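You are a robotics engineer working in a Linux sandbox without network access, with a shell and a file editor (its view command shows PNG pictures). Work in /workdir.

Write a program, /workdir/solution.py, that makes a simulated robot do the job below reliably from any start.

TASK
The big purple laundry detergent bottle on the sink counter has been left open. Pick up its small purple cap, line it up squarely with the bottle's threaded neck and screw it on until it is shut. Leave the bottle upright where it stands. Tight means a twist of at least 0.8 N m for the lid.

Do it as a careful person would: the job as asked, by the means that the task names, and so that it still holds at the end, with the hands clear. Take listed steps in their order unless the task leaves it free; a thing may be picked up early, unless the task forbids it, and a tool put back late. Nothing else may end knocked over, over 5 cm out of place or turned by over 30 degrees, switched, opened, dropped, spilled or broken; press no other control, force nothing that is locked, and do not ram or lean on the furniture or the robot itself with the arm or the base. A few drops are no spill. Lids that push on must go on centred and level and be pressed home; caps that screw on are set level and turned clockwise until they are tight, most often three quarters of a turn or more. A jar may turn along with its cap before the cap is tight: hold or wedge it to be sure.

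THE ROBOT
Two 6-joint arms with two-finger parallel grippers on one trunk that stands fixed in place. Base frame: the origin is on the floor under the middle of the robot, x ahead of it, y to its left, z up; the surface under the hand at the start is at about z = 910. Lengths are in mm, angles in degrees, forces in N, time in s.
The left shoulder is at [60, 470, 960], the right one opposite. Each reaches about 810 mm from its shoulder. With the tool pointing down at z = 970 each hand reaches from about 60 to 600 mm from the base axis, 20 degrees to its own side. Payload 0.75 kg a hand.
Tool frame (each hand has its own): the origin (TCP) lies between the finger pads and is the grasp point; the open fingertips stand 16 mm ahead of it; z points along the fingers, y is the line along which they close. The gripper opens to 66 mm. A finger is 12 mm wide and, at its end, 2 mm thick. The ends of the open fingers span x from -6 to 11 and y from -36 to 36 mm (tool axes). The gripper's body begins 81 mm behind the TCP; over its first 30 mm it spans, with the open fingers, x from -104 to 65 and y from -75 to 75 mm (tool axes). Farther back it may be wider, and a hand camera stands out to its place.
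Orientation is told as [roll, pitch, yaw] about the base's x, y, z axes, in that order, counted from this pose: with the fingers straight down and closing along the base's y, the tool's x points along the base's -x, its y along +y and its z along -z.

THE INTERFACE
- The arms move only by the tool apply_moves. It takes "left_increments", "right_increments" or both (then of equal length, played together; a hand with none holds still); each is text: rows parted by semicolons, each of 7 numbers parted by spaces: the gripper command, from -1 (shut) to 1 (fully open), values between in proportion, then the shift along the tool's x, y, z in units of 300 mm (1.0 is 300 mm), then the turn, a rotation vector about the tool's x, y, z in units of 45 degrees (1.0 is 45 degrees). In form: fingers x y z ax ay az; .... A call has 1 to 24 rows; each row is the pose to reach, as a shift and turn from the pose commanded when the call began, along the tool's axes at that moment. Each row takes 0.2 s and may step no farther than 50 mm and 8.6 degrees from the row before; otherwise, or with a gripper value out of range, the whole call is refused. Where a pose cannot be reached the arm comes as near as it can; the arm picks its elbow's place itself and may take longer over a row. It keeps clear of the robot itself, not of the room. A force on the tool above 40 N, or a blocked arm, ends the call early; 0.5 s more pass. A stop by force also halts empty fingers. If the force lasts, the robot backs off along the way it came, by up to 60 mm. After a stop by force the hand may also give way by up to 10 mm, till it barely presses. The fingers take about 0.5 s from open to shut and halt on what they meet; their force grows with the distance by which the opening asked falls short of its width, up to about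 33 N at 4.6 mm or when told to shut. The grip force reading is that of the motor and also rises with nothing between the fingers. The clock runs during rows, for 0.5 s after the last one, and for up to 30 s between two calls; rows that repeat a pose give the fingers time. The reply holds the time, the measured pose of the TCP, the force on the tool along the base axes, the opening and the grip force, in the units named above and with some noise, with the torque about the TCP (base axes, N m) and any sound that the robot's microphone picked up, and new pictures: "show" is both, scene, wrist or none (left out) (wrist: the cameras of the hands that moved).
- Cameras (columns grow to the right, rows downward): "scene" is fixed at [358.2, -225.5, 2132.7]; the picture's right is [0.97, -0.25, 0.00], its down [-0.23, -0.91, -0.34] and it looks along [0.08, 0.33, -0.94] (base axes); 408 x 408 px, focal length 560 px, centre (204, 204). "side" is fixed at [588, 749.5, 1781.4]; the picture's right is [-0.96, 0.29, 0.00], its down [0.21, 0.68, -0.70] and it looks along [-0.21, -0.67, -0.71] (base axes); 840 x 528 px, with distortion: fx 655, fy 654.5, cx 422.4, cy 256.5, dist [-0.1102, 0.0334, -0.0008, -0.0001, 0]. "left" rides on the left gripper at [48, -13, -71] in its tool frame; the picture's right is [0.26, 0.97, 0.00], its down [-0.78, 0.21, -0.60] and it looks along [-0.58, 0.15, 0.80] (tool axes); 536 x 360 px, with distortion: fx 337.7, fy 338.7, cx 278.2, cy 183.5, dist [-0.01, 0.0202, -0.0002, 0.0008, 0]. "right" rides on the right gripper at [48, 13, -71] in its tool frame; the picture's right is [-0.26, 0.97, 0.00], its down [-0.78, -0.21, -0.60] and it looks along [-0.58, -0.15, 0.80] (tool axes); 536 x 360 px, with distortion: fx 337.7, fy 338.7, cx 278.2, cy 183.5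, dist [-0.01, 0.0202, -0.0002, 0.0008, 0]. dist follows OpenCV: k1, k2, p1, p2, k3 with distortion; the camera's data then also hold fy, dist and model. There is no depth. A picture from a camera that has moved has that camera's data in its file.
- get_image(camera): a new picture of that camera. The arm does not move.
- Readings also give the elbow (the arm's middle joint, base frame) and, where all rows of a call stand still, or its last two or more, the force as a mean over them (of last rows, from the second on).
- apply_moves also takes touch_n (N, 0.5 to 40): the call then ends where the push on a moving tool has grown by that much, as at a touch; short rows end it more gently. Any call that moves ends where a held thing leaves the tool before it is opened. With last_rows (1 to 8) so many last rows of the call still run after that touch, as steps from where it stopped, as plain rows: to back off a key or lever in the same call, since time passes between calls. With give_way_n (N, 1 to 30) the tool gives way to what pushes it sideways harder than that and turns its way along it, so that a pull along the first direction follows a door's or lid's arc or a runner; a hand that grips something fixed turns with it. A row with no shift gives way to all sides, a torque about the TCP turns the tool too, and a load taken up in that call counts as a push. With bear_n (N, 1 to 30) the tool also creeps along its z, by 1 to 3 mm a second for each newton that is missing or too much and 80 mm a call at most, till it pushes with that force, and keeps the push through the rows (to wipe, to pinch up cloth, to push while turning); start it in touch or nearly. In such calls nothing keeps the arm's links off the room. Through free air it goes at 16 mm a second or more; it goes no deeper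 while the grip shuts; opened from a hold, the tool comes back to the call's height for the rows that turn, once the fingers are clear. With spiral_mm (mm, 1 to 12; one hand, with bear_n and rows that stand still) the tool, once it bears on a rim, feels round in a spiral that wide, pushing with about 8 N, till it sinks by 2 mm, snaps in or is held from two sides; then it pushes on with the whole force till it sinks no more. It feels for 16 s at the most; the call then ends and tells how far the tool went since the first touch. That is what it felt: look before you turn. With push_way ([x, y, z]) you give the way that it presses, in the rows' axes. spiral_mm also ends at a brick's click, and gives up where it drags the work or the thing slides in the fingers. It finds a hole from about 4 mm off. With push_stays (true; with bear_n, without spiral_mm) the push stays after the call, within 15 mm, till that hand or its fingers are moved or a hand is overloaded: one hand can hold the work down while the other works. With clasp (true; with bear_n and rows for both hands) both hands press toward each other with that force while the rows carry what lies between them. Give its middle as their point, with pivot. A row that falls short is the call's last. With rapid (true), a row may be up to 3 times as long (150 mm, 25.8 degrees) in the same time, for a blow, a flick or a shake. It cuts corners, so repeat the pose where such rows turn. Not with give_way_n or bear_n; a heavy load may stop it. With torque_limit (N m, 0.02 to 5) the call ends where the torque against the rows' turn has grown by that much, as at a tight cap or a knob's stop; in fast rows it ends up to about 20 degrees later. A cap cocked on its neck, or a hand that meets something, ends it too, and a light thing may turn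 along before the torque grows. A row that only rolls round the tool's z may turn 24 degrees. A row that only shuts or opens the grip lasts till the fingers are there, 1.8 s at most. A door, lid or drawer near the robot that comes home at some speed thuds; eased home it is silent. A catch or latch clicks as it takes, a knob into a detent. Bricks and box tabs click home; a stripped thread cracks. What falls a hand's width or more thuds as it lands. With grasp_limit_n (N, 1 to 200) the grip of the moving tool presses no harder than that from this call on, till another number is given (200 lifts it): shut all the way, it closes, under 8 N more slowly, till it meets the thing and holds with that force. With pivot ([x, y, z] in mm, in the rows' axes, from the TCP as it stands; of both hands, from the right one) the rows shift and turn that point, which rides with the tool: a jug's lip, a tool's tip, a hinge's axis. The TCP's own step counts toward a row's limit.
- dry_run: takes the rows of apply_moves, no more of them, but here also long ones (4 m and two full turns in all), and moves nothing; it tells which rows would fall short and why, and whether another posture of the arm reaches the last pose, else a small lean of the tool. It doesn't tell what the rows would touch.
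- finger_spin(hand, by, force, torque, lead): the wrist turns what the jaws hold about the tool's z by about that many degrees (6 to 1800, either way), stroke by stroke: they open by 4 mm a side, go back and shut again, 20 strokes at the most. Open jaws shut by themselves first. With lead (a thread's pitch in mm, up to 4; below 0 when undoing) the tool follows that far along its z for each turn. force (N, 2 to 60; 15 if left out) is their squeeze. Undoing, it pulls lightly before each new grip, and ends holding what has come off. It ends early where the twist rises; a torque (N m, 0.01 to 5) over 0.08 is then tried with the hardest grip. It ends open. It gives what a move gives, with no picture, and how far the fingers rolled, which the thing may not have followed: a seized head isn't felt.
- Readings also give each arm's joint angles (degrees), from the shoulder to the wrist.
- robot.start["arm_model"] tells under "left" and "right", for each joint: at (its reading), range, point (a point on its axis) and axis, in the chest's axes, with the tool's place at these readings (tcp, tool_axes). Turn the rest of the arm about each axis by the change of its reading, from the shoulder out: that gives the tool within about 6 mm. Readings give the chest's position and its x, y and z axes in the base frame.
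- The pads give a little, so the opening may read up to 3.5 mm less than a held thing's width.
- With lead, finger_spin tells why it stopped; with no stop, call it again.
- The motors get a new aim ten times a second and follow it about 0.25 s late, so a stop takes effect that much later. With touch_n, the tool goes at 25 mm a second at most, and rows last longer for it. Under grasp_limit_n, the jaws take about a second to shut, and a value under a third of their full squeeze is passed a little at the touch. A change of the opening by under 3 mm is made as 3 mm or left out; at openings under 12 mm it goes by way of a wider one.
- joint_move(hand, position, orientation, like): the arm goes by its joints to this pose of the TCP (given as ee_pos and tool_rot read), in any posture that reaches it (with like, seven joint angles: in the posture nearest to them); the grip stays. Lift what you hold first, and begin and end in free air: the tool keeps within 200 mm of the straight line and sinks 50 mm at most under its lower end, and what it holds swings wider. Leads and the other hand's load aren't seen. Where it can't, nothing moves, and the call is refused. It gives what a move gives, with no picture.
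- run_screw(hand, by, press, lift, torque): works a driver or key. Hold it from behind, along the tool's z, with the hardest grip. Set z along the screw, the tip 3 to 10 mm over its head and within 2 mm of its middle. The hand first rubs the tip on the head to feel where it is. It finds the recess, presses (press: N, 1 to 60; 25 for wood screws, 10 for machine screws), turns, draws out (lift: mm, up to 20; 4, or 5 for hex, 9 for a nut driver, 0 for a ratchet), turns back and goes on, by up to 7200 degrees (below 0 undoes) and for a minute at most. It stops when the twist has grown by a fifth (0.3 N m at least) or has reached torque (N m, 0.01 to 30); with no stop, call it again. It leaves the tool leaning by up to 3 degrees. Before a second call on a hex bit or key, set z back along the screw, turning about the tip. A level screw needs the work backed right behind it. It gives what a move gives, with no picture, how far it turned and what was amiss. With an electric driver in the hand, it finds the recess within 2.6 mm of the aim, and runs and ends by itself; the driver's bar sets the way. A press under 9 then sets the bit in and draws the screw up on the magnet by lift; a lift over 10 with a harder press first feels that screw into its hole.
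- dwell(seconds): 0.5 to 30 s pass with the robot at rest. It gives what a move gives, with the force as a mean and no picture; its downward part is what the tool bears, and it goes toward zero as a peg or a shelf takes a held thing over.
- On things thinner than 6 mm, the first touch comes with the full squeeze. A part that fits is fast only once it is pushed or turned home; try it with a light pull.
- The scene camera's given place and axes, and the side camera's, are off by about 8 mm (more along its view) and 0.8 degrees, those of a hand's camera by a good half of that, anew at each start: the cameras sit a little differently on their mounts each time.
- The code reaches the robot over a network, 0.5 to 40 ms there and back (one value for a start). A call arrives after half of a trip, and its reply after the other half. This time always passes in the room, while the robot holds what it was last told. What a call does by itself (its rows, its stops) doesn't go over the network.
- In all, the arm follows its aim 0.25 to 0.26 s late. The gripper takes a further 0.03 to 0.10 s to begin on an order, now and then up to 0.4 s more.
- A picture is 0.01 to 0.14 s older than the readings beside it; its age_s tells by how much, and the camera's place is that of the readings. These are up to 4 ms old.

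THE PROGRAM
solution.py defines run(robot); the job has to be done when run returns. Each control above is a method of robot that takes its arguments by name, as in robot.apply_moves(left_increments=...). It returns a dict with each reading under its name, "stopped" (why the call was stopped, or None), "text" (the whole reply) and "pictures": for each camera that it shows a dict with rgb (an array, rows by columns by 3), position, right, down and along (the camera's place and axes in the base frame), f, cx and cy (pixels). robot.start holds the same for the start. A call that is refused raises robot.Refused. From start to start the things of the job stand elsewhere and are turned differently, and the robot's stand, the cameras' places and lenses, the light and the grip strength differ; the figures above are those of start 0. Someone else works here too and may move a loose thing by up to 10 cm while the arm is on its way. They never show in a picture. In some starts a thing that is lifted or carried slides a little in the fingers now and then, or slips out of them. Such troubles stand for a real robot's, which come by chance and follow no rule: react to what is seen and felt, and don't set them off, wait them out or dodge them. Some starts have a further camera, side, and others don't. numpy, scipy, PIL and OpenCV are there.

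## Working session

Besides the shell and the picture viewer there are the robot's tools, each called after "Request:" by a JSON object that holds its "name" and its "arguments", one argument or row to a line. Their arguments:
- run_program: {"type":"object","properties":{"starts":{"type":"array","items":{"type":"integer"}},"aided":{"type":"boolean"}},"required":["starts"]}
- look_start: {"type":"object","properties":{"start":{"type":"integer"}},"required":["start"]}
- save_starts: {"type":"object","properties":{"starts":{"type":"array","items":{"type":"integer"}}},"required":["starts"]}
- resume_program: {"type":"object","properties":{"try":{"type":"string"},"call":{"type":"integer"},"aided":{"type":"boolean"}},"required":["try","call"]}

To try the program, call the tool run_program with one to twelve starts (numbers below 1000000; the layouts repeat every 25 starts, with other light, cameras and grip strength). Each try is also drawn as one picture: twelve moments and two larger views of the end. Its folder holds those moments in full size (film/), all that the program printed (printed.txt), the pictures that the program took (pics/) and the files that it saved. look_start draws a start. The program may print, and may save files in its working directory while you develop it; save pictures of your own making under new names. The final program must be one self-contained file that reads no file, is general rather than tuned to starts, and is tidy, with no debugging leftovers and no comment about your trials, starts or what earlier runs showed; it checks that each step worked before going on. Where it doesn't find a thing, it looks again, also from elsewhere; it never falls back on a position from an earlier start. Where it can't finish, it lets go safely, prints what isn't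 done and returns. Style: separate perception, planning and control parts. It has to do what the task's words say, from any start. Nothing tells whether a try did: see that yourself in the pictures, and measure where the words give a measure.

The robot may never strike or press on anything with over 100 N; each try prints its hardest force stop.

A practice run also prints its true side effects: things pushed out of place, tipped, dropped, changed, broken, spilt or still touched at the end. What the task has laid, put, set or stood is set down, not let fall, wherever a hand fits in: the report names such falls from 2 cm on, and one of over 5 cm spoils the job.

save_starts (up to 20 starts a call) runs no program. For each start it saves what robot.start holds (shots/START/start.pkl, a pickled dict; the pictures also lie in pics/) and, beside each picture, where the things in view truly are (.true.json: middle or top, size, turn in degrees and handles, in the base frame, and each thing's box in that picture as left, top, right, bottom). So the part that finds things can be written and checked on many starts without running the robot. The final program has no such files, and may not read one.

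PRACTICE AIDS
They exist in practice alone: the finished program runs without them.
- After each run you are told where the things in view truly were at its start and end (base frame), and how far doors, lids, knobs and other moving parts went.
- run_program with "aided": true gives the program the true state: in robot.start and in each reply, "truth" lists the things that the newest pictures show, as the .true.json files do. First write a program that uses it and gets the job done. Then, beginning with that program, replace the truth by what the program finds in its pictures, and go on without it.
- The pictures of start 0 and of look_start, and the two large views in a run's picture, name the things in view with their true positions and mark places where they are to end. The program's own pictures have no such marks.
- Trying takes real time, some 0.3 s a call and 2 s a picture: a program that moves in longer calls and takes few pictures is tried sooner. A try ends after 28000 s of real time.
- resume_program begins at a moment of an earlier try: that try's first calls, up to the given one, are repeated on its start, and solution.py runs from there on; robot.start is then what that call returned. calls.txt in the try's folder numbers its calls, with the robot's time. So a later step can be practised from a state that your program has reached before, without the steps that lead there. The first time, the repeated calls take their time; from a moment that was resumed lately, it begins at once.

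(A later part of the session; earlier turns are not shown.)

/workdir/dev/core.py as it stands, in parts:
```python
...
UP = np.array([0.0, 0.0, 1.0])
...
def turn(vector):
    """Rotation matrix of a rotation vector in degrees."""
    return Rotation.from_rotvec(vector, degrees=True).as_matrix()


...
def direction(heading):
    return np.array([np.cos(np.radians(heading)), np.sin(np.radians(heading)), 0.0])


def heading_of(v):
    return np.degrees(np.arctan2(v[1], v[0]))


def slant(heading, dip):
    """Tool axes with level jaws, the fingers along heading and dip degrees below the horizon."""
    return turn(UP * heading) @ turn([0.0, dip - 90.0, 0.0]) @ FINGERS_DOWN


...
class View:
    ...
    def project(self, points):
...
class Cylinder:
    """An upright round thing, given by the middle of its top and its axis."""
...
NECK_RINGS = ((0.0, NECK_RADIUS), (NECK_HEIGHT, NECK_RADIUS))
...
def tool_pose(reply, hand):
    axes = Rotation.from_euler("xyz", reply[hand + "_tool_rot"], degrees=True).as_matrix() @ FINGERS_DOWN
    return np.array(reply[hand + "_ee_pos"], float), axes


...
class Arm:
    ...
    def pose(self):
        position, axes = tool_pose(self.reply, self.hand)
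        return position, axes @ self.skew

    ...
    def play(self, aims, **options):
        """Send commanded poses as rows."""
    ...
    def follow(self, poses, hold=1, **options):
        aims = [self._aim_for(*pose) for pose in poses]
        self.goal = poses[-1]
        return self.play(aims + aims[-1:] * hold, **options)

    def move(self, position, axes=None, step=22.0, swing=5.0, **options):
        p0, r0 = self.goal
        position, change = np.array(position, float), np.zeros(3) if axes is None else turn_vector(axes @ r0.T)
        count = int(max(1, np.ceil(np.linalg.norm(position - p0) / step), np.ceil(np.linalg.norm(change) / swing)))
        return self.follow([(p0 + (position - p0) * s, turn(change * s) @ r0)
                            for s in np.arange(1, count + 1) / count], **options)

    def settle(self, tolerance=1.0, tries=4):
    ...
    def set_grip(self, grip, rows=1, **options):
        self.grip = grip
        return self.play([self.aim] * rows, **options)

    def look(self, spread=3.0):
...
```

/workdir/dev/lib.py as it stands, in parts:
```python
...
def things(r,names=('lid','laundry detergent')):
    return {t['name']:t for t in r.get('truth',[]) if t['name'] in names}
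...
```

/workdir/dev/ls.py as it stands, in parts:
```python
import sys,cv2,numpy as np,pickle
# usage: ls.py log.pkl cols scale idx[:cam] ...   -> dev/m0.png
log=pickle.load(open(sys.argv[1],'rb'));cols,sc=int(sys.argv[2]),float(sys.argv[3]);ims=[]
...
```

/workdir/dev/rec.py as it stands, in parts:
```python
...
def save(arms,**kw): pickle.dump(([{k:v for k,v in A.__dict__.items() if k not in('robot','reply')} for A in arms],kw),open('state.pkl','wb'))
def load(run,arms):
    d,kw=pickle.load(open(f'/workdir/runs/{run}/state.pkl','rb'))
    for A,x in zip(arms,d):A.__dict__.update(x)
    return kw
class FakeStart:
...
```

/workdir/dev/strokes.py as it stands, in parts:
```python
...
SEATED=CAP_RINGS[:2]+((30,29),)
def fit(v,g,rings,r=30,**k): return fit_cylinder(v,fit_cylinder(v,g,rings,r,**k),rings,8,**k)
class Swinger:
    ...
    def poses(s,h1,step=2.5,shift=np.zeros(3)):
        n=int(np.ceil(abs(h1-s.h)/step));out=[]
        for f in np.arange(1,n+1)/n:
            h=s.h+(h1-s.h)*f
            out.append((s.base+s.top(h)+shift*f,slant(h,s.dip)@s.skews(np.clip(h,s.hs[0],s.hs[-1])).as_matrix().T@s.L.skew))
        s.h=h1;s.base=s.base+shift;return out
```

```bash
cd /workdir
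python - <<'E'
import json,glob,numpy as np
for s in range(25):
    T={}
    for f in glob.glob(f'shots/{s}/pics/*.true.json'):
        d=json.load(open(f)); d=d if isinstance(d,list) else d.get('things',d)
        for t in d: T[t['name']]=t
    b=T['laundry detergent'];c=np.array(b['centre'][:2]);pl=np.array(T['dinner plate']['centre'][:2]) if 'dinner plate' in T else None
    vr=c-[60,-470];D=np.linalg.norm(vr);c2=c-vr/D*max(0,D-845)
    cap=pl+[60,200];sp=cap+[-120,70]
    cs=np.array(T['sponge']['corners'])[:,:2] if 'sponge' in T else None
    e=np.vstack([a+(b_-a)*np.linspace(0,1,20)[:,None] for a,b_ in zip(cs,np.roll(cs,1,0))]) if cs is not None else sp[None]
    print(s,c,'DR %.0f'%D,'sponge %.0f/%.0f'%(np.linalg.norm(e-c,axis=1).min(),np.linalg.norm(e-c2,axis=1).min()),'cap %.0f'%np.linalg.norm(cap-c),'mug %.0f'%np.linalg.norm(cap+[188,-16]-c),'rim %.0f'%(pl[1]+522-c[1]),'tap',T.get('tap spout',{}).get('centre'),'edge %.0f'%(c[0]-pl[0]+160),[k for k in T if k not in('laundry detergent','dinner plate','sponge','mug','lid','tap spout','dish cloth','tap lever','candles drawer')])
E
```

```text
0 [541. 192.] DR 818 sponge 195/195 cap 244 mug 337 rim 80 tap None edge 191 []
1 [572.  76.] DR 749 sponge 202/202 cap 184 mug 235 rim 146 tap [739.0, 495.0, 1182.0] edge 272 []
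2 [416. 144.] DR 710 sponge 175/175 cap 265 mug 391 rim 78 tap [739.0, 495.0, 1182.0] edge 116 []
3 [614. 172.] DR 848 sponge 262/260 cap 241 mug 256 rim 100 tap [739.0, 545.0, 1182.0] edge 314 ['kitchen roll']
4 [667. 181.] DR 890 sponge 244/202 cap 205 mug 217 rim 141 tap None edge 317 ['kitchen roll']
5 [502. 111.] DR 730 sponge 217/217 cap 262 mug 345 rim 61 tap [739.0, 445.0, 1182.0] edge 202 []
6 [637. 147.] DR 845 sponge 296/296 cap 273 mug 272 rim 75 tap [739.0, 495.0, 1182.0] edge 337 []
7 [624. 170.] DR 853 sponge 201/193 cap 178 mug 229 rim 152 tap None edge 274 ['kitchen roll']
8 [530. 129.] DR 761 sponge 205/205 cap 229 mug 303 rim 93 tap [739.0, 495.0, 1182.0] edge 230 []
9 [586. 117.] DR 788 sponge 210/210 cap 180 mug 220 rim 155 tap [739.0, 545.0, 1182.0] edge 286 ['kitchen roll']
10 [620. 150.] DR 835 sponge 256/256 cap 224 mug 233 rim 122 tap [739.0, 545.0, 1182.0] edge 320 ['kitchen roll']
11 [469.   0.] DR 623 sponge 145/145 cap 255 mug 358 rim 72 tap None edge 169 ['dishwasher program dial']
12 [528. 143.] DR 771 sponge 147/147 cap 143 mug 240 rim 179 tap None edge 228 ['kitchen roll']
13 [568. 209.] DR 848 sponge 253/250 cap 263 mug 309 rim 63 tap [739.0, 545.0, 1182.0] edge 268 ['kitchen roll']
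14 [601. 119.] DR 800 sponge 224/224 cap 187 mug 214 rim 153 tap [739.0, 545.0, 1182.0] edge 301 ['kitchen roll']
15 [546.  68.] DR 725 sponge 208/208 cap 220 mug 285 rim 104 tap [739.0, 445.0, 1182.0] edge 246 []
16 [564. 210.] DR 846 sponge 251/250 cap 264 mug 311 rim 62 tap [739.0, 545.0, 1182.0] edge 264 ['kitchen roll']
17 [637. 208.] DR 890 sponge 303/258 cap 283 mug 283 rim 64 tap [739.0, 545.0, 1182.0] edge 337 ['kitchen roll']
18 [535. 273.] DR 882 sponge 244/207 cap 273 mug 337 rim 49 tap None edge 235 ['kitchen roll']
19 [587. 225.] DR 872 sponge 277/250 cap 283 mug 315 rim 47 tap [739.0, 545.0, 1182.0] edge 287 ['kitchen roll']
20 [430. 152.] DR 724 sponge 184/184 cap 268 mug 386 rim 70 tap [739.0, 495.0, 1182.0] edge 130 []
21 [589. 217.] DR 867 sponge 202/180 cap 218 mug 288 rim 105 tap None edge 239 ['kitchen roll']
22 [532. 204.] DR 823 sponge 226/226 cap 254 mug 322 rim 68 tap [739.0, 545.0, 1182.0] edge 232 ['kitchen roll']
23 [587. 133.] DR 801 sponge 248/248 cap 242 mug 277 rim 89 tap [739.0, 495.0, 1182.0] edge 287 []
24 [660. 189.] DR 891 sponge 286/244 cap 235 mug 211 rim 133 tap None edge 360 ['kitchen roll']
```

```bash
cd /workdir
cat > solution.py <<'E'
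import sys,os
sys.path.insert(0,'/workdir/dev')
from strokes import *
import rec,lib,pickle
@rec.wrap
def run(robot):
    F=rec.FakeStart('008_start0');L=Arm(F,'left');R=Arm(F,'right');S=rec.load('016_start0',(L,R))
    for A in(L,R):A.robot=robot;A.reply=robot.start
    N=lambda:len(robot.log)-1
    sh=R.links.shoulder
    for c in((541,192),):
        h=heading_of(np.array([*c,0])-sh)
        for back,z,dip in((200,1180,45),(260,1130,40),(300,1130,45)):
            R.move(np.array([*c,z])-direction(h)*back,slant(h,dip));R.settle();v=R.look()
            pickle.dump(v,open(f'v{back}.pkl','wb'))
E
```

```text
(no output)
```

Request:
{"name": "resume_program", "arguments": {
  "try": "008_start0",
  "call": 97,
  "aided": true
}}

```text
start 0: the program ran to its end; ended at 128 s after 16 calls; force stops 0; side effects: detergent/cap is still touched; picture: runs/018_start0/film.png
truly, at the start (base frame, mm): laundry detergent middle [541.0, 192.0, 1051.0], turned -33.0 degrees; dish cloth middle [530.0, -640.0, 911.0], its own corners [[709.0, -767.0, 911.0], [660.0, -471.0, 911.0], [359.0, -515.0, 911.0], [411.0, -814.0, 911.0]], 100% lying open; dinner plate middle [510.0, -250.0, 920.0], turned 90.0 degrees
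truly, at the end (base frame, mm): laundry detergent middle [541.0, 192.0, 1051.0], turned -33.0 degrees; lid middle [548.0, 188.0, 1225.0], turned 131.0 degrees; sponge middle [450.0, 20.0, 926.0]; dinner plate middle [510.0, -250.0, 920.0], turned 90.0 degrees; tap spout middle [789.0, 545.0, 1182.0], turned to 0.0 degrees (shut 0.0, open 60.0); candles drawer middle [846.0, 315.0, 1500.0], slid to 0.0 (shut 0.0, open 95.0); mug middle [758.0, -66.0, 958.0], turned 130.0 degrees
truly, parts that move: tap spout turns from 0 (shut) to 60 (open) degrees: 0 at the start, 0 to 0 on the way, 0 at the end; candles drawer slides from 0 (shut) to 95 (open) mm: 0 at the start, 0 to 0 on the way, 0 at the end
```

```bash
cd /workdir && d=$(ls -d runs/* | tail -1); echo $d; python - $d <<'E'
import sys;sys.path.insert(0,'dev')
from strokes import *
import pickle
ims=[]
for b in(200,300):
    v=pickle.load(open(sys.argv[1]+f'/v{b}.pkl','rb'))
    n=fit(v,Cylinder([535,190,1169]),NECK_RINGS,foot=False);print(n.top,n.seen)
    # keep the ray, put the rim at the true distance
    ray=n.top-v.origin;top=v.origin+ray*np.linalg.norm(np.array([541,192])-v.origin[:2]-[6,2])/np.linalg.norm(ray[:2])
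    E,Z=np.meshgrid(np.arange(-110,110,.33),np.arange(30,-280,-.33))
    px=v.project(top+E[...,None]*direction(-33)+Z[...,None]*UP).astype(np.float32)
    im=cv2.remap(v.rgb[:,:,::-1].copy(),px[...,0],px[...,1],cv2.INTER_CUBIC)
    for e in range(-100,101,20):
        x=int((e+110)/.33);cv2.line(im,(x,0),(x,2000),(0,255,255),1);cv2.putText(im,str(e),(x,12),0,.4,(0,0,255))
    for z in range(0,-280,-20):
        y=int((30-z)/.33);cv2.line(im,(0,y),(2000,y),(0,255,255),1);cv2.putText(im,str(z),(0,y),0,.4,(0,0,255))
    ims.append(im)
cv2.imwrite('dev/m0.png',np.hstack(ims))
E
```

```text
runs/018_start0
[ 534.98660446  188.83464014 1168.92850327] 1.0
[ 532.0217053   186.01195973 1167.57569345] 0.9583333333333334
```

View /workdir/dev/m0.png

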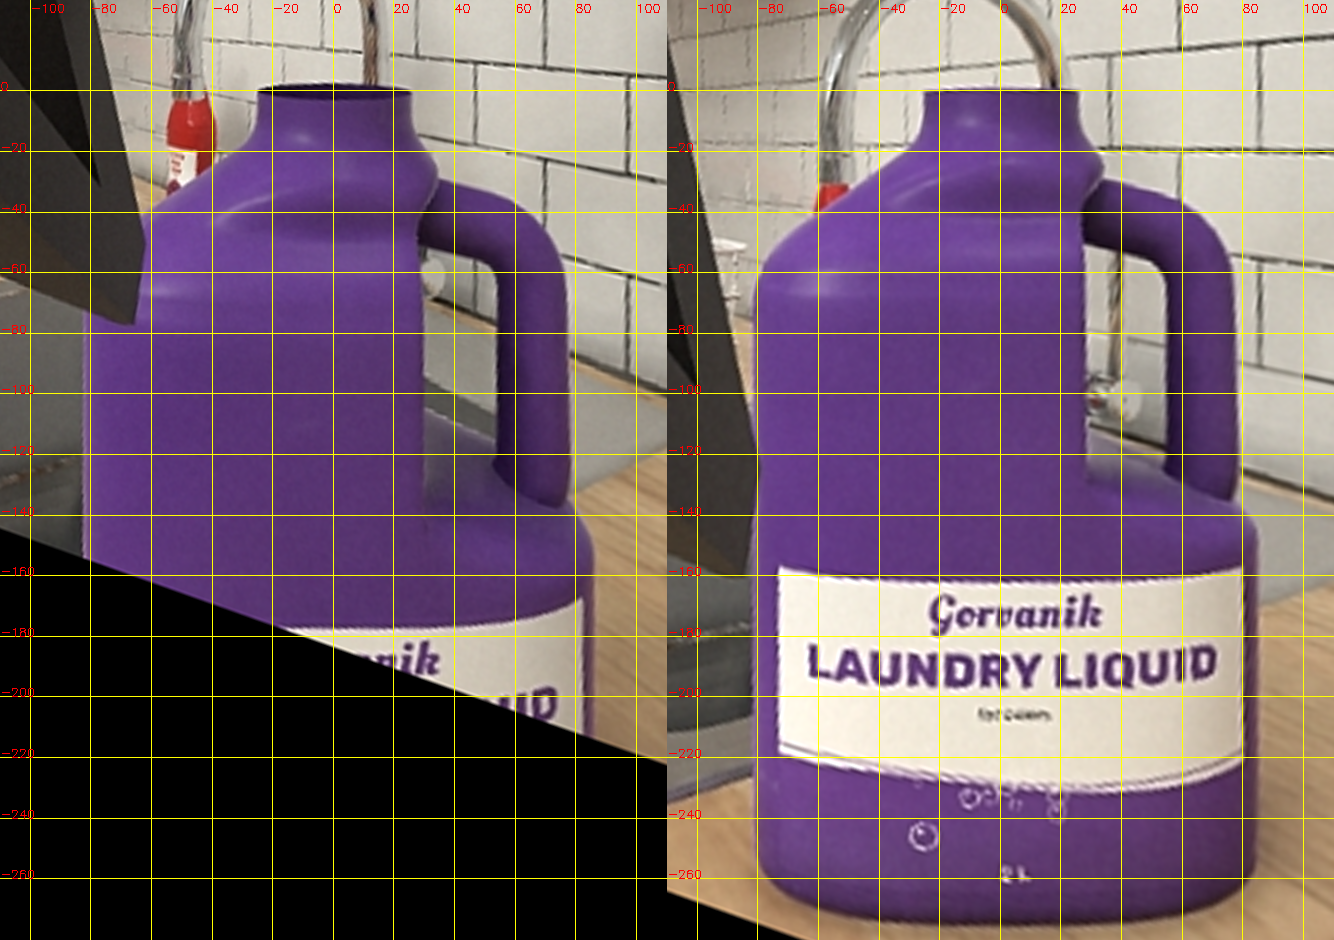

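```bash
cd /workdir
cat > solution.py <<'E'
import sys,os
sys.path.insert(0,'/workdir/dev')
from strokes import *
import rec,lib,pickle
@rec.wrap
def run(robot):
    F=rec.FakeStart('008_start0');L=Arm(F,'left');R=Arm(F,'right');S=rec.load('016_start0',(L,R))
    for A in(L,R):A.robot=robot;A.reply=robot.start
    N=lambda:len(robot.log)-1
    W=S['W'];W.L=L;W.N=N
    def tr():
        r=robot.get_image(camera='right');T=lib.things(r);rel=(T['lid']['yaw']-T['laundry detergent']['yaw']+180)%360-180;print('    rel',rel);return rel
    sh=R.links.shoulder
    def plane(p,dip): return p,slant(heading_of(p-sh),dip)@R.skew
    cap=Cylinder([541,148,1197]);e=direction(-92)
    hd=lambda:cap.top+66.5*e-UP*125
    u=direction(heading_of(hd()-sh))
    R.move(*plane(hd()-u*120+UP*80,28));v=R.look();cap=fit(v,cap,SEATED,20,foot=False);print(N(),cap.top,cap.seen,R.doubt)
    R.move(*plane(R.goal[0],28))
    R.grip=0.64
    R.move(*plane(hd()-u*60,0),swing=3);R.settle();v=R.look();cap=fit(v,cap,SEATED,20,foot=False);print(N(),cap.top,cap.seen,R.doubt)
    R.move(*plane(hd()-u*35,0),step=8);R.settle();tr()
    R.move(*plane(hd(),0),step=8);R.settle();tr()
    R.set_grip(-1);tr();robot.get_image(camera='side');print(N(),'held')
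    W.L=W.N=None;rec.save((L,R),W=W);W.L=L;W.N=N
    for h in range(-39,-72,-4):
        ok=L.follow(W.poses(h,1));print('   R',tool_pose(L.reply,'right')[0],L.reply['right_force'],L.reply['right_torque']);tr()
        if not ok:break
E
```

```text
(no output)
```

Request:
{"name": "resume_program", "arguments": {
  "try": "016_start0",
  "call": 255,
  "aided": true
}}

```text
start 0: the program ran to its end; ended at 294 s after 39 calls; force stops 0; side effects: detergent was pushed out of place; detergent/cap is still touched; detergent is still touched; picture: runs/019_start0/film.png
truly, at the start (base frame, mm): laundry detergent middle [541.0, 192.0, 1051.0], turned -33.0 degrees; dish cloth middle [530.0, -640.0, 911.0], its own corners [[709.0, -767.0, 911.0], [660.0, -471.0, 911.0], [359.0, -515.0, 911.0], [411.0, -814.0, 911.0]], 100% lying open; dinner plate middle [510.0, -250.0, 920.0], turned 90.0 degrees
truly, at the end (base frame, mm): laundry detergent middle [562.0, 164.0, 1052.0], turned -105.0 degrees; lid middle [561.0, 164.0, 1177.0], turned 165.0 degrees; sponge middle [450.0, 20.0, 926.0]; mug middle [758.0, -66.0, 958.0], turned 130.0 degrees; dinner plate middle [510.0, -250.0, 920.0], turned 90.0 degrees; tap spout middle [789.0, 545.0, 1182.0], turned to 0.0 degrees (shut 0.0, open 60.0)
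truly, parts that move: tap spout turns from 0 (shut) to 60 (open) degrees: 0 at the start, 0 to 0 on the way, 0 at the end
```

```bash
cd /workdir && d=$(ls -d runs/* | tail -1); echo $d; cut -c1-175 $d/out.txt; tail -1 $d/calls.txt
```

```text
runs/019_start0
#1 t263 r n5 p[462.3, -7.2, 1145.7] ypr[49.3 28.4 -0.6] F[13 17  6] T[-0.35, 0.19, -0.05] g66.0/0 q[49 16 73  0 30 -1]  
#2 t264 r n1 p[462.3, -7.3, 1145.7] ypr[49.2 28.4 -0.6] F[12 16  6] T[-0.31, 0.16, -0.01] g66.0/0 q[49 16 73  0 30 -1] show=wrist 
   TRUE lau [548, 150, 1052] y-92 t0 lid [548, 150, 1177] y-162 t0
2 [ 562.   174.4 1209.5] 0.5666666666666667 0.1648054597164644
#3 t265 r n2 p[462.2, -7.5, 1145.8] ypr[49.2 28.4 -0.6] F[12 15  6] T[-0.31, 0.18, -0.04] g66.0/0 q[49 15 73  0 30 -1]  
#4 t268 r n11 p[524.4, 63.4, 1071.6] ypr[49.3  1.  -0.4] F[-12 -14   0] T[-0.24, 0.35, 0.0] g54.0/0 q[ 49  36  73  -2 -17   1]  
#5 t268 r n2 p[524.3, 63.5, 1072.8] ypr[49.4  0.8 -0.2] F[ 4  6 -5] T[-0.24, 0.27, -0.02] g54.0/0 q[ 49  36  73  -2 -17   2]  
#6 t269 r n2 p[523.5, 61.9, 1080.9] ypr[49.3  0.5 -0.2] F[ 8  7 -7] T[0.21, -0.27, 0.01] g54.0/0 q[ 49  35  73  -1 -17   1]  
#7 t270 r n2 p[522.3, 62.5, 1084.1] ypr[49.3  0.5 -0.2] F[ 9  9 -5] T[0.11, -0.2, 0.01] g54.0/0 q[ 49  34  73  -1 -17   0]  
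#8 t271 r n2 p[520.3, 62.4, 1087.7] ypr[49.1  0.2 -0.4] F[16 16 -3] T[0.22, -0.3, 0.03] g54.0/0 q[ 49  34  73   0 -16  -1]  
#9 t272 r n1 p[520.2, 62.4, 1087.7] ypr[49.1  0.3 -0.4] F[15 15 -4] T[0.23, -0.22, 0.03] g54.0/0 q[ 49  34  73   0 -16  -1] show=wrist 
9 [ 562.   174.4 1209.5] 0.0 0.19712595346215367
#10 t273 r n5 p[535.8, 81.1, 1084.1] ypr[48.9  0.8 -0.4] F[-15 -17  -2] T[0.32, -0.16, -0.03] g54.0/0 q[ 49  39  64   2 -12  -2]  
#11 t274 r n2 p[536.1, 81.8, 1084.8] ypr[48.9  0.8 -0.4] F[-14 -18  -3] T[0.26, -0.21, -0.06] g54.0/0 q[ 49  39  63   2 -12  -2]  
    rel -70.0
#13 t276 r n6 p[562.1, 106.3, 1084.8] ypr[48.6  1.  -0.5] F[-22 -22  -2] T[0.16, -0.26, 0.02] g53.5/0 q[49 49 45  6 -4 -6]  
#14 t277 r n2 p[562.9, 106.1, 1084.5] ypr[48.5  0.9 -0.4] F[-23 -20  -1] T[0.18, -0.26, 0.04] g53.5/0 q[49 49 45  8 -4 -8]  
#15 t278 r n2 p[563.1, 105.9, 1084.7] ypr[48.6  1.1 -0.4] F[-3 -3 -8] T[0.2, -0.18, -0.02] g53.5/0 q[49 49 45  8 -3 -8]  
#16 t279 r n2 p[563.2, 105.9, 1085.2] ypr[48.5  1.  -0.4] F[15  8 -5] T[-0.32, 0.07, 0.09] g53.5/0 q[ 49  49  45   9  -3 -10]  
#17 t280 r n2 p[562.7, 105.5, 1085.4] ypr[48.3  0.8 -0.3] F[29 15 -3] T[-0.26, 0.3, 0.05] g53.5/0 q[ 49  49  46  12  -4 -13]  
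   TRUE lau [557, 162, 1052] y-87 t0 lid [557, 162, 1177] y-161 t0
    rel -74.0
#19 t281 r n1 p[560.9, 106.9, 1085.9] ypr[48.4  0.5 -1.4] F[24 13  0] T[-0.03, -0.39, 0.1] g18.8/33 q[ 49  49  46  13  -4 -14]  
   TRUE lau [556, 160, 1052] y-87 t0 lid [556, 160, 1177] y-161 t0
    rel -74.0
21 held
#22 t282 l n5 p[563.2, 162.7, 1176.6] ypr[-39.   27.9  -0.4] F[-16  13  -2] T[0.01, -0.29, 0.16] g55.5/33 q[ 28  11  74  17  35 -19]  
   R [ 561.   106.7 1085.9] [20.7, 10.5, 0.9] [-0.01, -0.47, 0.03]
   TRUE lau [556, 160, 1052] y-87 t0 lid [556, 160, 1177] y-165 t0
    rel -78.0
#24 t284 l n5 p[563.2, 160.8, 1177.9] ypr[-43.3  27.6  -0.5] F[-17  14  -3] T[0.12, -0.27, 0.45] g55.5/33 q[ 26  12  72  25  37 -28]  
   R [ 561.4  106.  1085.6] [19.7, 8.9, 0.5] [-0.03, -0.4, -0.2]
   TRUE lau [556, 160, 1052] y-88 t0 lid [557, 159, 1177] y-169 t0
    rel -81.0
#26 t285 l n5 p[563.5, 160.1, 1178.8] ypr[-47.   27.3  -0.5] F[-16  11  -3] T[0.14, -0.38, 0.64] g55.5/33 q[ 25  13  71  32  40 -36]  
   R [ 561.2  106.  1085.6] [16.3, 7.7, -0.3] [0.0, -0.41, -0.27]
   TRUE lau [557, 160, 1052] y-89 t0 lid [558, 159, 1177] y-172 t0
    rel -83.0
#28 t287 l n5 p[565.1, 159.1, 1180.0] ypr[-51.1  27.   -0.5] F[-16  13  -3] T[-0.08, -0.44, 0.7] g55.5/33 q[ 24  14  69  37  43 -42]  
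   R [ 560.7  106.6 1085.8] [13.3, 6.2, -1.4] [-0.05, -0.45, -0.28]
   TRUE lau [560, 159, 1052] y-91 t0 lid [560, 158, 1177] y-176 t0
    rel -85.0
#30 t288 l n5 p[564.1, 160.4, 1180.5] ypr[-55.1  26.5  -0.6] F[-13   8  -1] T[0.15, -0.37, 0.92] g55.5/33 q[ 22  15  68  43  46 -48]  
   R [ 559.1  107.8 1086.1] [12.1, 5.3, 0.2] [-0.15, -0.38, -0.31]
   TRUE lau [560, 160, 1052] y-93 t0 lid [559, 160, 1177] y-180 t0
    rel -87.0
#32 t290 l n5 p[564.0, 161.6, 1181.0] ypr[-58.7  26.5  -0.6] F[-12   8  -2] T[-0.01, -0.47, 1.01] g55.5/33 q[ 21  17  66  46  50 -52]  
   R [ 556.7  109.5 1086. ] [8.3, 4.8, 0.4] [-0.17, -0.33, -0.27]
   TRUE lau [560, 161, 1052] y-96 t0 lid [560, 161, 1177] y177 t0
    rel -87.0
#34 t291 l n5 p[563.9, 162.7, 1181.8] ypr[-62.6  26.4  -0.6] F[-12   9  -3] T[-0.05, -0.39, 1.01] g55.5/33 q[ 19  18  63  49  55 -56]  
   R [ 553.8  111.7 1085.9] [5.4, 3.6, 0.0] [-0.15, -0.34, -0.27]
   TRUE lau [561, 162, 1052] y-99 t0 lid [560, 162, 1177] y173 t0
    rel -88.0
#36 t293 l n5 p[563.6, 163.9, 1182.5] ypr[-66.3  26.4  -0.5] F[-11   7  -2] T[0.05, -0.39, 1.1] g55.5/33 q[ 18  20  60  51  59 -59]  
   R [ 550.6  114.  1085.7] [3.0, 2.0, -0.4] [-0.08, -0.38, -0.27]
   TRUE lau [561, 163, 1052] y-102 t0 lid [561, 163, 1177] y169 t0
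    rel -89.0
#38 t294 l n5 p[564.1, 164.5, 1182.9] ypr[-70.4  26.3  -0.5] F[-12   8  -2] T[0.04, -0.41, 1.19] g55.5/32 q[ 17  23  56  53  64 -61]  
   R [ 548.4  116.  1085.7] [0.5, 0.5, -0.1] [-0.18, -0.29, -0.31]
   TRUE lau [562, 164, 1052] y-105 t0 lid [561, 164, 1177] y165 t0
    rel -90.0
294 294.4 s get_image
```

```bash
cd /workdir
cat > solution.py <<'E'
import sys,os
sys.path.insert(0,'/workdir/dev')
from strokes import *
import rec,lib,pickle
@rec.wrap
def run(robot):
    F=rec.FakeStart('008_start0');L=Arm(F,'left');R=Arm(F,'right');S=rec.load('019_start0',(L,R))
    for A in(L,R):A.robot=robot;A.reply=robot.start
    N=lambda:len(robot.log)-1
    W=S['W'];W.L=L;W.N=N
    def tr():
        r=robot.get_image(camera='right');T=lib.things(r);rel=(T['lid']['yaw']-T['laundry detergent']['yaw']+180)%360-180;print('    rel',rel);return rel
    R.move(R.pose()[0]);R.SHOULDER_LAG=0
    ref=R.pose()[0];l=direction(heading_of(ref-R.links.shoulder)+90)
    for h in range(-39,-76,-4):
        ok=L.follow(W.poses(h,1),torque_limit=1.5)
        R.reply=L.reply;miss=(ref-R.pose()[0])@l
        R.move(R.goal[0]+l*miss*1.5,step=3);print('   L',R.reply['left_force'],R.reply['left_torque'],'miss',miss);tr()
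        if not ok:break
E
```

```text
(no output)
```

Request:
{"name": "resume_program", "arguments": {
  "try": "019_start0",
  "call": 276,
  "aided": true
}}

```text
start 0: the program ran to its end; ended at 310 s after 31 calls; force stops 0; side effects: detergent was pushed out of place; detergent/cap is still touched; detergent is still touched; picture: runs/020_start0/film.png
truly, at the start (base frame, mm): laundry detergent middle [541.0, 192.0, 1051.0], turned -33.0 degrees; dish cloth middle [530.0, -640.0, 911.0], its own corners [[709.0, -767.0, 911.0], [660.0, -471.0, 911.0], [359.0, -515.0, 911.0], [411.0, -814.0, 911.0]], 100% lying open; dinner plate middle [510.0, -250.0, 920.0], turned 90.0 degrees
truly, at the end (base frame, mm): laundry detergent middle [563.0, 161.0, 1051.0], turned -100.0 degrees; lid middle [563.0, 161.0, 1177.0], turned 165.0 degrees; sponge middle [450.0, 20.0, 926.0]; mug middle [758.0, -66.0, 958.0], turned 130.0 degrees; dinner plate middle [510.0, -250.0, 920.0], turned 90.0 degrees; tap spout middle [789.0, 545.0, 1182.0], turned to 0.0 degrees (shut 0.0, open 60.0)
truly, parts that move: tap spout turns from 0 (shut) to 60 (open) degrees: 0 at the start, 0 to 0 on the way, 0 at the end
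```

```bash
cd /workdir && d=$(ls -d runs/* | tail -1); echo $d; sed 's/ q\[[^]]*\]//' $d/out.txt| cut -c1-175; tail -1 $d/calls.txt
```

```text
runs/020_start0
#1 t282 r n2 p[561.0, 106.8, 1085.6] ypr[48.4  0.6 -1.5] F[-2  0 -3] T[0.31, -0.51, 0.04] g18.8/33  
#2 t283 l n5 p[563.2, 162.6, 1176.8] ypr[-39.1  28.   -0.4] F[-12  11  -6] T[0.0, -0.24, 0.2] g55.5/33 torque_limit=1.5 
#3 t284 r n2 p[561.0, 106.9, 1085.5] ypr[48.4  0.8 -1.5] F[-23 -18   0] T[0.14, -0.58, 0.15] g18.8/33  
   L [-11.7, 11.0, -4.9] [-0.07, -0.19, 0.01] miss 0.0
   TRUE lau [556, 160, 1052] y-87 t0 lid [556, 160, 1177] y-165 t0
    rel -78.0
#5 t286 l n5 p[563.9, 161.0, 1177.7] ypr[-42.9  27.9  -0.6] F[-17  13  -3] T[-0.05, -0.26, 0.46] g55.5/34 torque_limit=1.5 
#6 t286 r n2 p[562.1, 106.0, 1085.5] ypr[48.   0.9 -1.2] F[ 5 -3  5] T[-0.64, 0.34, -0.01] g18.8/33  
   L [-14.8, 12.0, -2.8] [-0.04, -0.25, 0.42] miss 1.3451553656440993
   TRUE lau [557, 160, 1052] y-88 t0 lid [557, 159, 1177] y-169 t0
    rel -81.0
#8 t288 l n5 p[563.5, 160.5, 1178.7] ypr[-47.   27.4  -0.6] F[-16  12  -4] T[0.04, -0.38, 0.66] g55.5/33 torque_limit=1.5 
#9 t289 r n2 p[561.9, 106.1, 1085.5] ypr[47.9  0.8 -1.5] F[-12 -11   3] T[-0.1, -0.36, -0.17] g18.8/33  
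   L [-14.2, 13.1, -2.1] [0.06, -0.32, 0.45] miss 0.9974256348833623
   TRUE lau [557, 160, 1052] y-88 t0 lid [558, 159, 1177] y-172 t0
    rel -84.0
#11 t290 l n5 p[564.8, 160.0, 1179.5] ypr[-51.   27.1  -0.5] F[-15  11  -4] T[0.04, -0.49, 0.73] g55.5/33 torque_limit=1.5 
#12 t291 r n2 p[561.4, 106.7, 1085.4] ypr[47.9  0.9 -1.7] F[-10  -9   3] T[-0.31, -0.23, -0.31] g18.5/33  
   L [-13.8, 10.6, -2.5] [0.0, -0.42, 0.72] miss 0.44303993139572156
   TRUE lau [560, 160, 1052] y-91 t0 lid [560, 159, 1177] y-176 t0
    rel -85.0
#14 t293 l n5 p[564.4, 160.9, 1180.4] ypr[-54.7  26.9  -0.5] F[-12  10  -3] T[-0.08, -0.48, 0.91] g55.5/33 torque_limit=1.5 
#15 t294 r n2 p[560.4, 108.1, 1085.6] ypr[48.1  0.8 -1.9] F[-11  -8   3] T[-0.26, -0.14, -0.37] g18.5/34  
   L [-12.6, 9.0, -2.4] [-0.07, -0.44, 0.89] miss -1.0233705349875792
   TRUE lau [560, 161, 1052] y-93 t0 lid [560, 160, 1177] y-180 t0
    rel -87.0
#17 t295 l n5 p[565.0, 161.6, 1181.1] ypr[-58.5  26.9  -0.6] F[-12  10  -3] T[-0.03, -0.43, 1.02] g55.5/33 torque_limit=1.5 
#18 t296 r n3 p[558.3, 109.6, 1085.8] ypr[48.7  0.7 -2. ] F[-4 -3  3] T[-0.29, -0.1, -0.3] g18.5/33  
   L [-12.1, 9.5, -2.6] [0.04, -0.42, 1.01] miss -3.3758608641623233
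   TRUE lau [561, 161, 1052] y-95 t0 lid [561, 161, 1177] y177 t0
    rel -88.0
#20 t298 l n5 p[564.0, 162.7, 1181.9] ypr[-62.6  26.5  -0.4] F[-12   8  -4] T[-0.09, -0.44, 1.13] g55.2/33 torque_limit=1.5 
#21 t300 r n5 p[555.5, 112.2, 1085.8] ypr[49.8  0.7 -2. ] F[2 6 5] T[-0.64, 0.22, -0.3] g18.2/33  
   L [-9.5, 7.0, -1.6] [-0.01, -0.44, 1.08] miss -6.705958170925969
   TRUE lau [561, 162, 1052] y-97 t0 lid [561, 162, 1177] y173 t0
    rel -90.0
#23 t301 l n5 p[563.5, 162.9, 1182.4] ypr[-66.1  26.2  -0.4] F[-10   4  -1] T[0.15, -0.48, 1.38] g55.2/32 torque_limit=1.5 
#24 t303 r n6 p[553.9, 113.6, 1085.3] ypr[50.9  0.5 -2.1] F[-2 19  4] T[-0.71, 0.25, -0.48] g18.2/33  
   L [-7.5, 5.6, -0.3] [0.06, -0.42, 1.21] miss -8.690900112045506
   TRUE lau [561, 162, 1052] y-97 t0 lid [560, 162, 1177] y170 t0
    rel -93.0
#26 t304 l n5 p[564.0, 162.5, 1183.2] ypr[-70.2  25.9  -0.3] F[-3  2  1] T[0.13, -0.44, 1.37] g55.2/32 torque_limit=1.5 
#27 t306 r n7 p[552.2, 114.0, 1084.6] ypr[52.5  0.8 -2. ] F[-14  -8   9] T[-0.39, -0.02, -0.51] g18.0/33  
   L [1.8, 2.2, 0.5] [0.23, -0.24, 1.05] miss -10.216766550312398
   TRUE lau [562, 161, 1052] y-99 t0 lid [561, 161, 1177] y168 t0
    rel -93.0
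#29 t308 l n5 p[565.2, 162.7, 1183.3] ypr[-73.9  25.6  -0.5] F[-10   3  -1] T[0.12, -0.49, 1.55] g55.2/33 torque_limit=1.5 
#30 t310 r n7 p[552.3, 115.0, 1083.3] ypr[53.8  1.  -2. ] F[-19  -5  10] T[-0.42, 0.02, -0.52] g18.0/34  
   L [-8.2, 3.1, -0.3] [-0.01, -0.48, 1.53] miss -10.932044669128341
   TRUE lau [563, 161, 1051] y-100 t0 lid [563, 161, 1177] y165 t0
    rel -95.0
307 309.7 s get_image
```

```bash
cd /workdir && cat > solution.py <<'E'
import sys,os
sys.path.insert(0,'/workdir/dev')
from strokes import *
import rec,lib,pickle
@rec.wrap
def run(robot):
    F=rec.FakeStart('008_start0');L=Arm(F,'left');R=Arm(F,'right');S=rec.load('019_start0',(L,R))
    for A in(L,R):A.robot=robot;A.reply=robot.start
    N=lambda:len(robot.log)-1
    W=S['W'];W.L=L;W.N=N
    def tr():
        r=robot.get_image(camera='right');T=lib.things(r);rel=(T['lid']['yaw']-T['laundry detergent']['yaw']+180)%360-180;print('    rel',rel);return rel
    R.move(R.pose()[0]);R.SHOULDER_LAG=0
    sh=R.links.shoulder;ref=heading_of(R.pose()[0]-sh);tot=0
    def push(a):
        nonlocal tot
        tot+=a;p,r=R.aim;R.play([(sh+turn(UP*a*s)@(p-sh),turn(UP*a*s)@r) for s in(.33,.66,1,1)]);print('   L',R.reply['left_force'],R.reply['left_torque'],'tot',tot)
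    for h in range(-39,-76,-4):
        ok=L.follow(W.poses(h,1))
        R.reply=L.reply;miss=ref-heading_of(R.pose()[0]-sh)
        if miss<-0.1: push(max(2*miss,-.8))
        tr()
        if not ok:break
    for k in range(5):
        push(-.8);tr()
    L.set_grip(1);tr();push(-tot);tr()
E
```

```text
(no output)
```

Request:
{"name": "resume_program", "arguments": {
  "try": "019_start0",
  "call": 276,
  "aided": true
}}

```text
start 0: the program ran to its end; ended at 313 s after 41 calls; force stops 0; side effects: detergent/cap is still touched; detergent is still touched; picture: runs/021_start0/film.png
truly, at the start (base frame, mm): laundry detergent middle [541.0, 192.0, 1051.0], turned -33.0 degrees; dish cloth middle [530.0, -640.0, 911.0], its own corners [[709.0, -767.0, 911.0], [660.0, -471.0, 911.0], [359.0, -515.0, 911.0], [411.0, -814.0, 911.0]], 100% lying open; dinner plate middle [510.0, -250.0, 920.0], turned 90.0 degrees
truly, at the end (base frame, mm): laundry detergent middle [539.0, 190.0, 1052.0], turned -127.0 degrees; lid middle [539.0, 190.0, 1177.0], turned 137.0 degrees; sponge middle [450.0, 20.0, 926.0]; mug middle [758.0, -66.0, 958.0], turned 130.0 degrees; dinner plate middle [510.0, -250.0, 920.0], turned 90.0 degrees
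truly, parts that move: tap spout turns from 0 (shut) to 60 (open) degrees: 0 at the start, 0 to 0 on the way, 0 at the end
```

```bash
cd /workdir && d=$(ls -d runs/* | tail -1); echo $d; sed 's/ q\[[^]]*\]//' $d/out.txt| cut -c1-175 | tail -48; tail -1 $d/calls.txt
```

```text
runs/021_start0
#14 t293 r n4 p[557.4, 109.1, 1085.9] ypr[49.   0.9 -2.1] F[17 14  0] T[-0.77, 0.14, -0.23] g18.5/33  
   L [-12.0, 7.2, -7.5] [0.1, -0.39, 1.0] tot -0.840746429361289
   TRUE lau [561, 160, 1052] y-95 t0 lid [560, 161, 1177] y177 t0
    rel -88.0
#16 t295 l n5 p[563.5, 161.5, 1182.0] ypr[-62.8  26.2  -0.4] F[-12   5  -7] T[0.07, -0.55, 1.2] g55.5/33  
#17 t296 r n4 p[555.5, 110.1, 1085.9] ypr[49.1  0.9 -2.2] F[12 13  0] T[-0.45, -0.35, 0.05] g18.2/33  
   L [-8.5, 5.2, -6.6] [0.07, -0.38, 0.86] tot -1.640746429361289
   TRUE lau [561, 161, 1052] y-97 t0 lid [560, 161, 1177] y173 t0
    rel -90.0
#19 t298 l n5 p[563.5, 161.7, 1182.6] ypr[-66.2  25.8  -0.4] F[-10   4  -8] T[0.12, -0.47, 1.39] g55.5/33  
#20 t299 r n4 p[555.2, 110.0, 1085.8] ypr[49.2  0.9 -2.1] F[ 8 13 -1] T[-0.48, -0.11, 0.25] g18.2/33  
   L [-8.3, 4.2, -6.4] [0.15, -0.31, 0.95] tot -2.440746429361289
   TRUE lau [561, 161, 1052] y-97 t0 lid [560, 161, 1177] y170 t0
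    rel -93.0
#22 t301 l n5 p[563.2, 162.3, 1183.1] ypr[-70.   25.9  -0.5] F[-10   5  -9] T[-0.03, -0.51, 1.52] g55.2/33  
#23 t302 r n4 p[555.3, 109.6, 1085.7] ypr[49.1  1.  -2.1] F[-2  7  0] T[-0.08, -0.42, 0.04] g18.2/33  
   L [-6.9, 4.6, -6.7] [0.07, -0.25, 1.11] tot -3.2407464293612893
   TRUE lau [561, 161, 1052] y-98 t0 lid [561, 161, 1177] y168 t0
    rel -94.0
#25 t303 l n5 p[563.4, 162.7, 1183.6] ypr[-73.9  25.8  -0.5] F[-9  4 -6] T[-0.01, -0.54, 1.73] g55.2/32  
#26 t305 r n4 p[555.4, 109.4, 1085.6] ypr[49.1  1.  -2.1] F[-22  -5  -4] T[0.31, -0.78, -0.06] g18.2/32  
   L [-7.7, 2.4, -5.2] [0.01, -0.38, 1.29] tot -4.040746429361289
   TRUE lau [562, 160, 1052] y-98 t0 lid [562, 160, 1177] y165 t0
    rel -97.0
#28 t306 r n4 p[555.4, 109.3, 1085.5] ypr[49.1  1.2 -2.1] F[-27  -6  -6] T[0.46, -0.66, -0.04] g18.2/33  
   L [-6.6, 1.9, -3.8] [0.07, -0.35, 1.23] tot -4.840746429361289
    rel -97.0
#30 t307 r n4 p[555.5, 109.2, 1085.4] ypr[49.   1.3 -2. ] F[-13   6  -4] T[0.43, -0.73, 0.02] g18.2/33  
   L [-3.5, 2.7, -4.5] [0.0, -0.32, 1.18] tot -5.640746429361289
    rel -97.0
#32 t309 r n4 p[555.4, 109.1, 1085.3] ypr[49.2  1.4 -2.1] F[-24  -3  -5] T[0.45, -0.72, 0.02] g18.2/33  
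   L [-2.1, 2.5, -2.8] [-0.11, -0.26, 1.1] tot -6.440746429361289
   TRUE lau [562, 160, 1052] y-98 t0 lid [561, 160, 1177] y165 t0
    rel -97.0
#34 t310 r n4 p[555.7, 108.9, 1085.5] ypr[49.2  1.3 -2.3] F[-22   1  -3] T[-0.06, -0.32, -0.17] g18.2/32  
   L [-1.0, 1.5, -2.8] [-0.01, -0.21, 1.08] tot -7.240746429361288
    rel -97.0
#36 t311 r n4 p[555.7, 109.4, 1086.0] ypr[49.2  0.9 -2.3] F[12 11  5] T[-0.5, 0.53, -0.12] g18.2/33  STOP stopped in row 4 (right hand): the arm was blocked; the commanded pos
   L [4.0, -2.0, 2.8] [0.03, -0.01, 0.01] tot -8.040746429361288
   TRUE lau [562, 159, 1052] y-98 t0 lid [562, 159, 1177] y165 t0
    rel -97.0
#38 t312 l n1 p[563.3, 161.5, 1183.7] ypr[-74.4  25.6  -0.6] F[ 6 -2  4] T[0.11, 0.08, -0.08] g66.0/0  
   TRUE lau [563, 159, 1052] y-98 t0 lid [563, 159, 1177] y165 t0
    rel -97.0
#40 t313 r n4 p[500.9, 153.0, 1086.1] ypr[54.3  1.3 -2.4] F[-12 -16   0] T[0.22, -0.19, -0.33] g18.2/34  
   L [3.6, -0.4, 3.2] [-0.08, 0.06, 0.07] tot 0.0
   TRUE lau [539, 190, 1052] y-127 t0 lid [539, 190, 1177] y137 t0
    rel -96.0
317 313.4 s get_image
```

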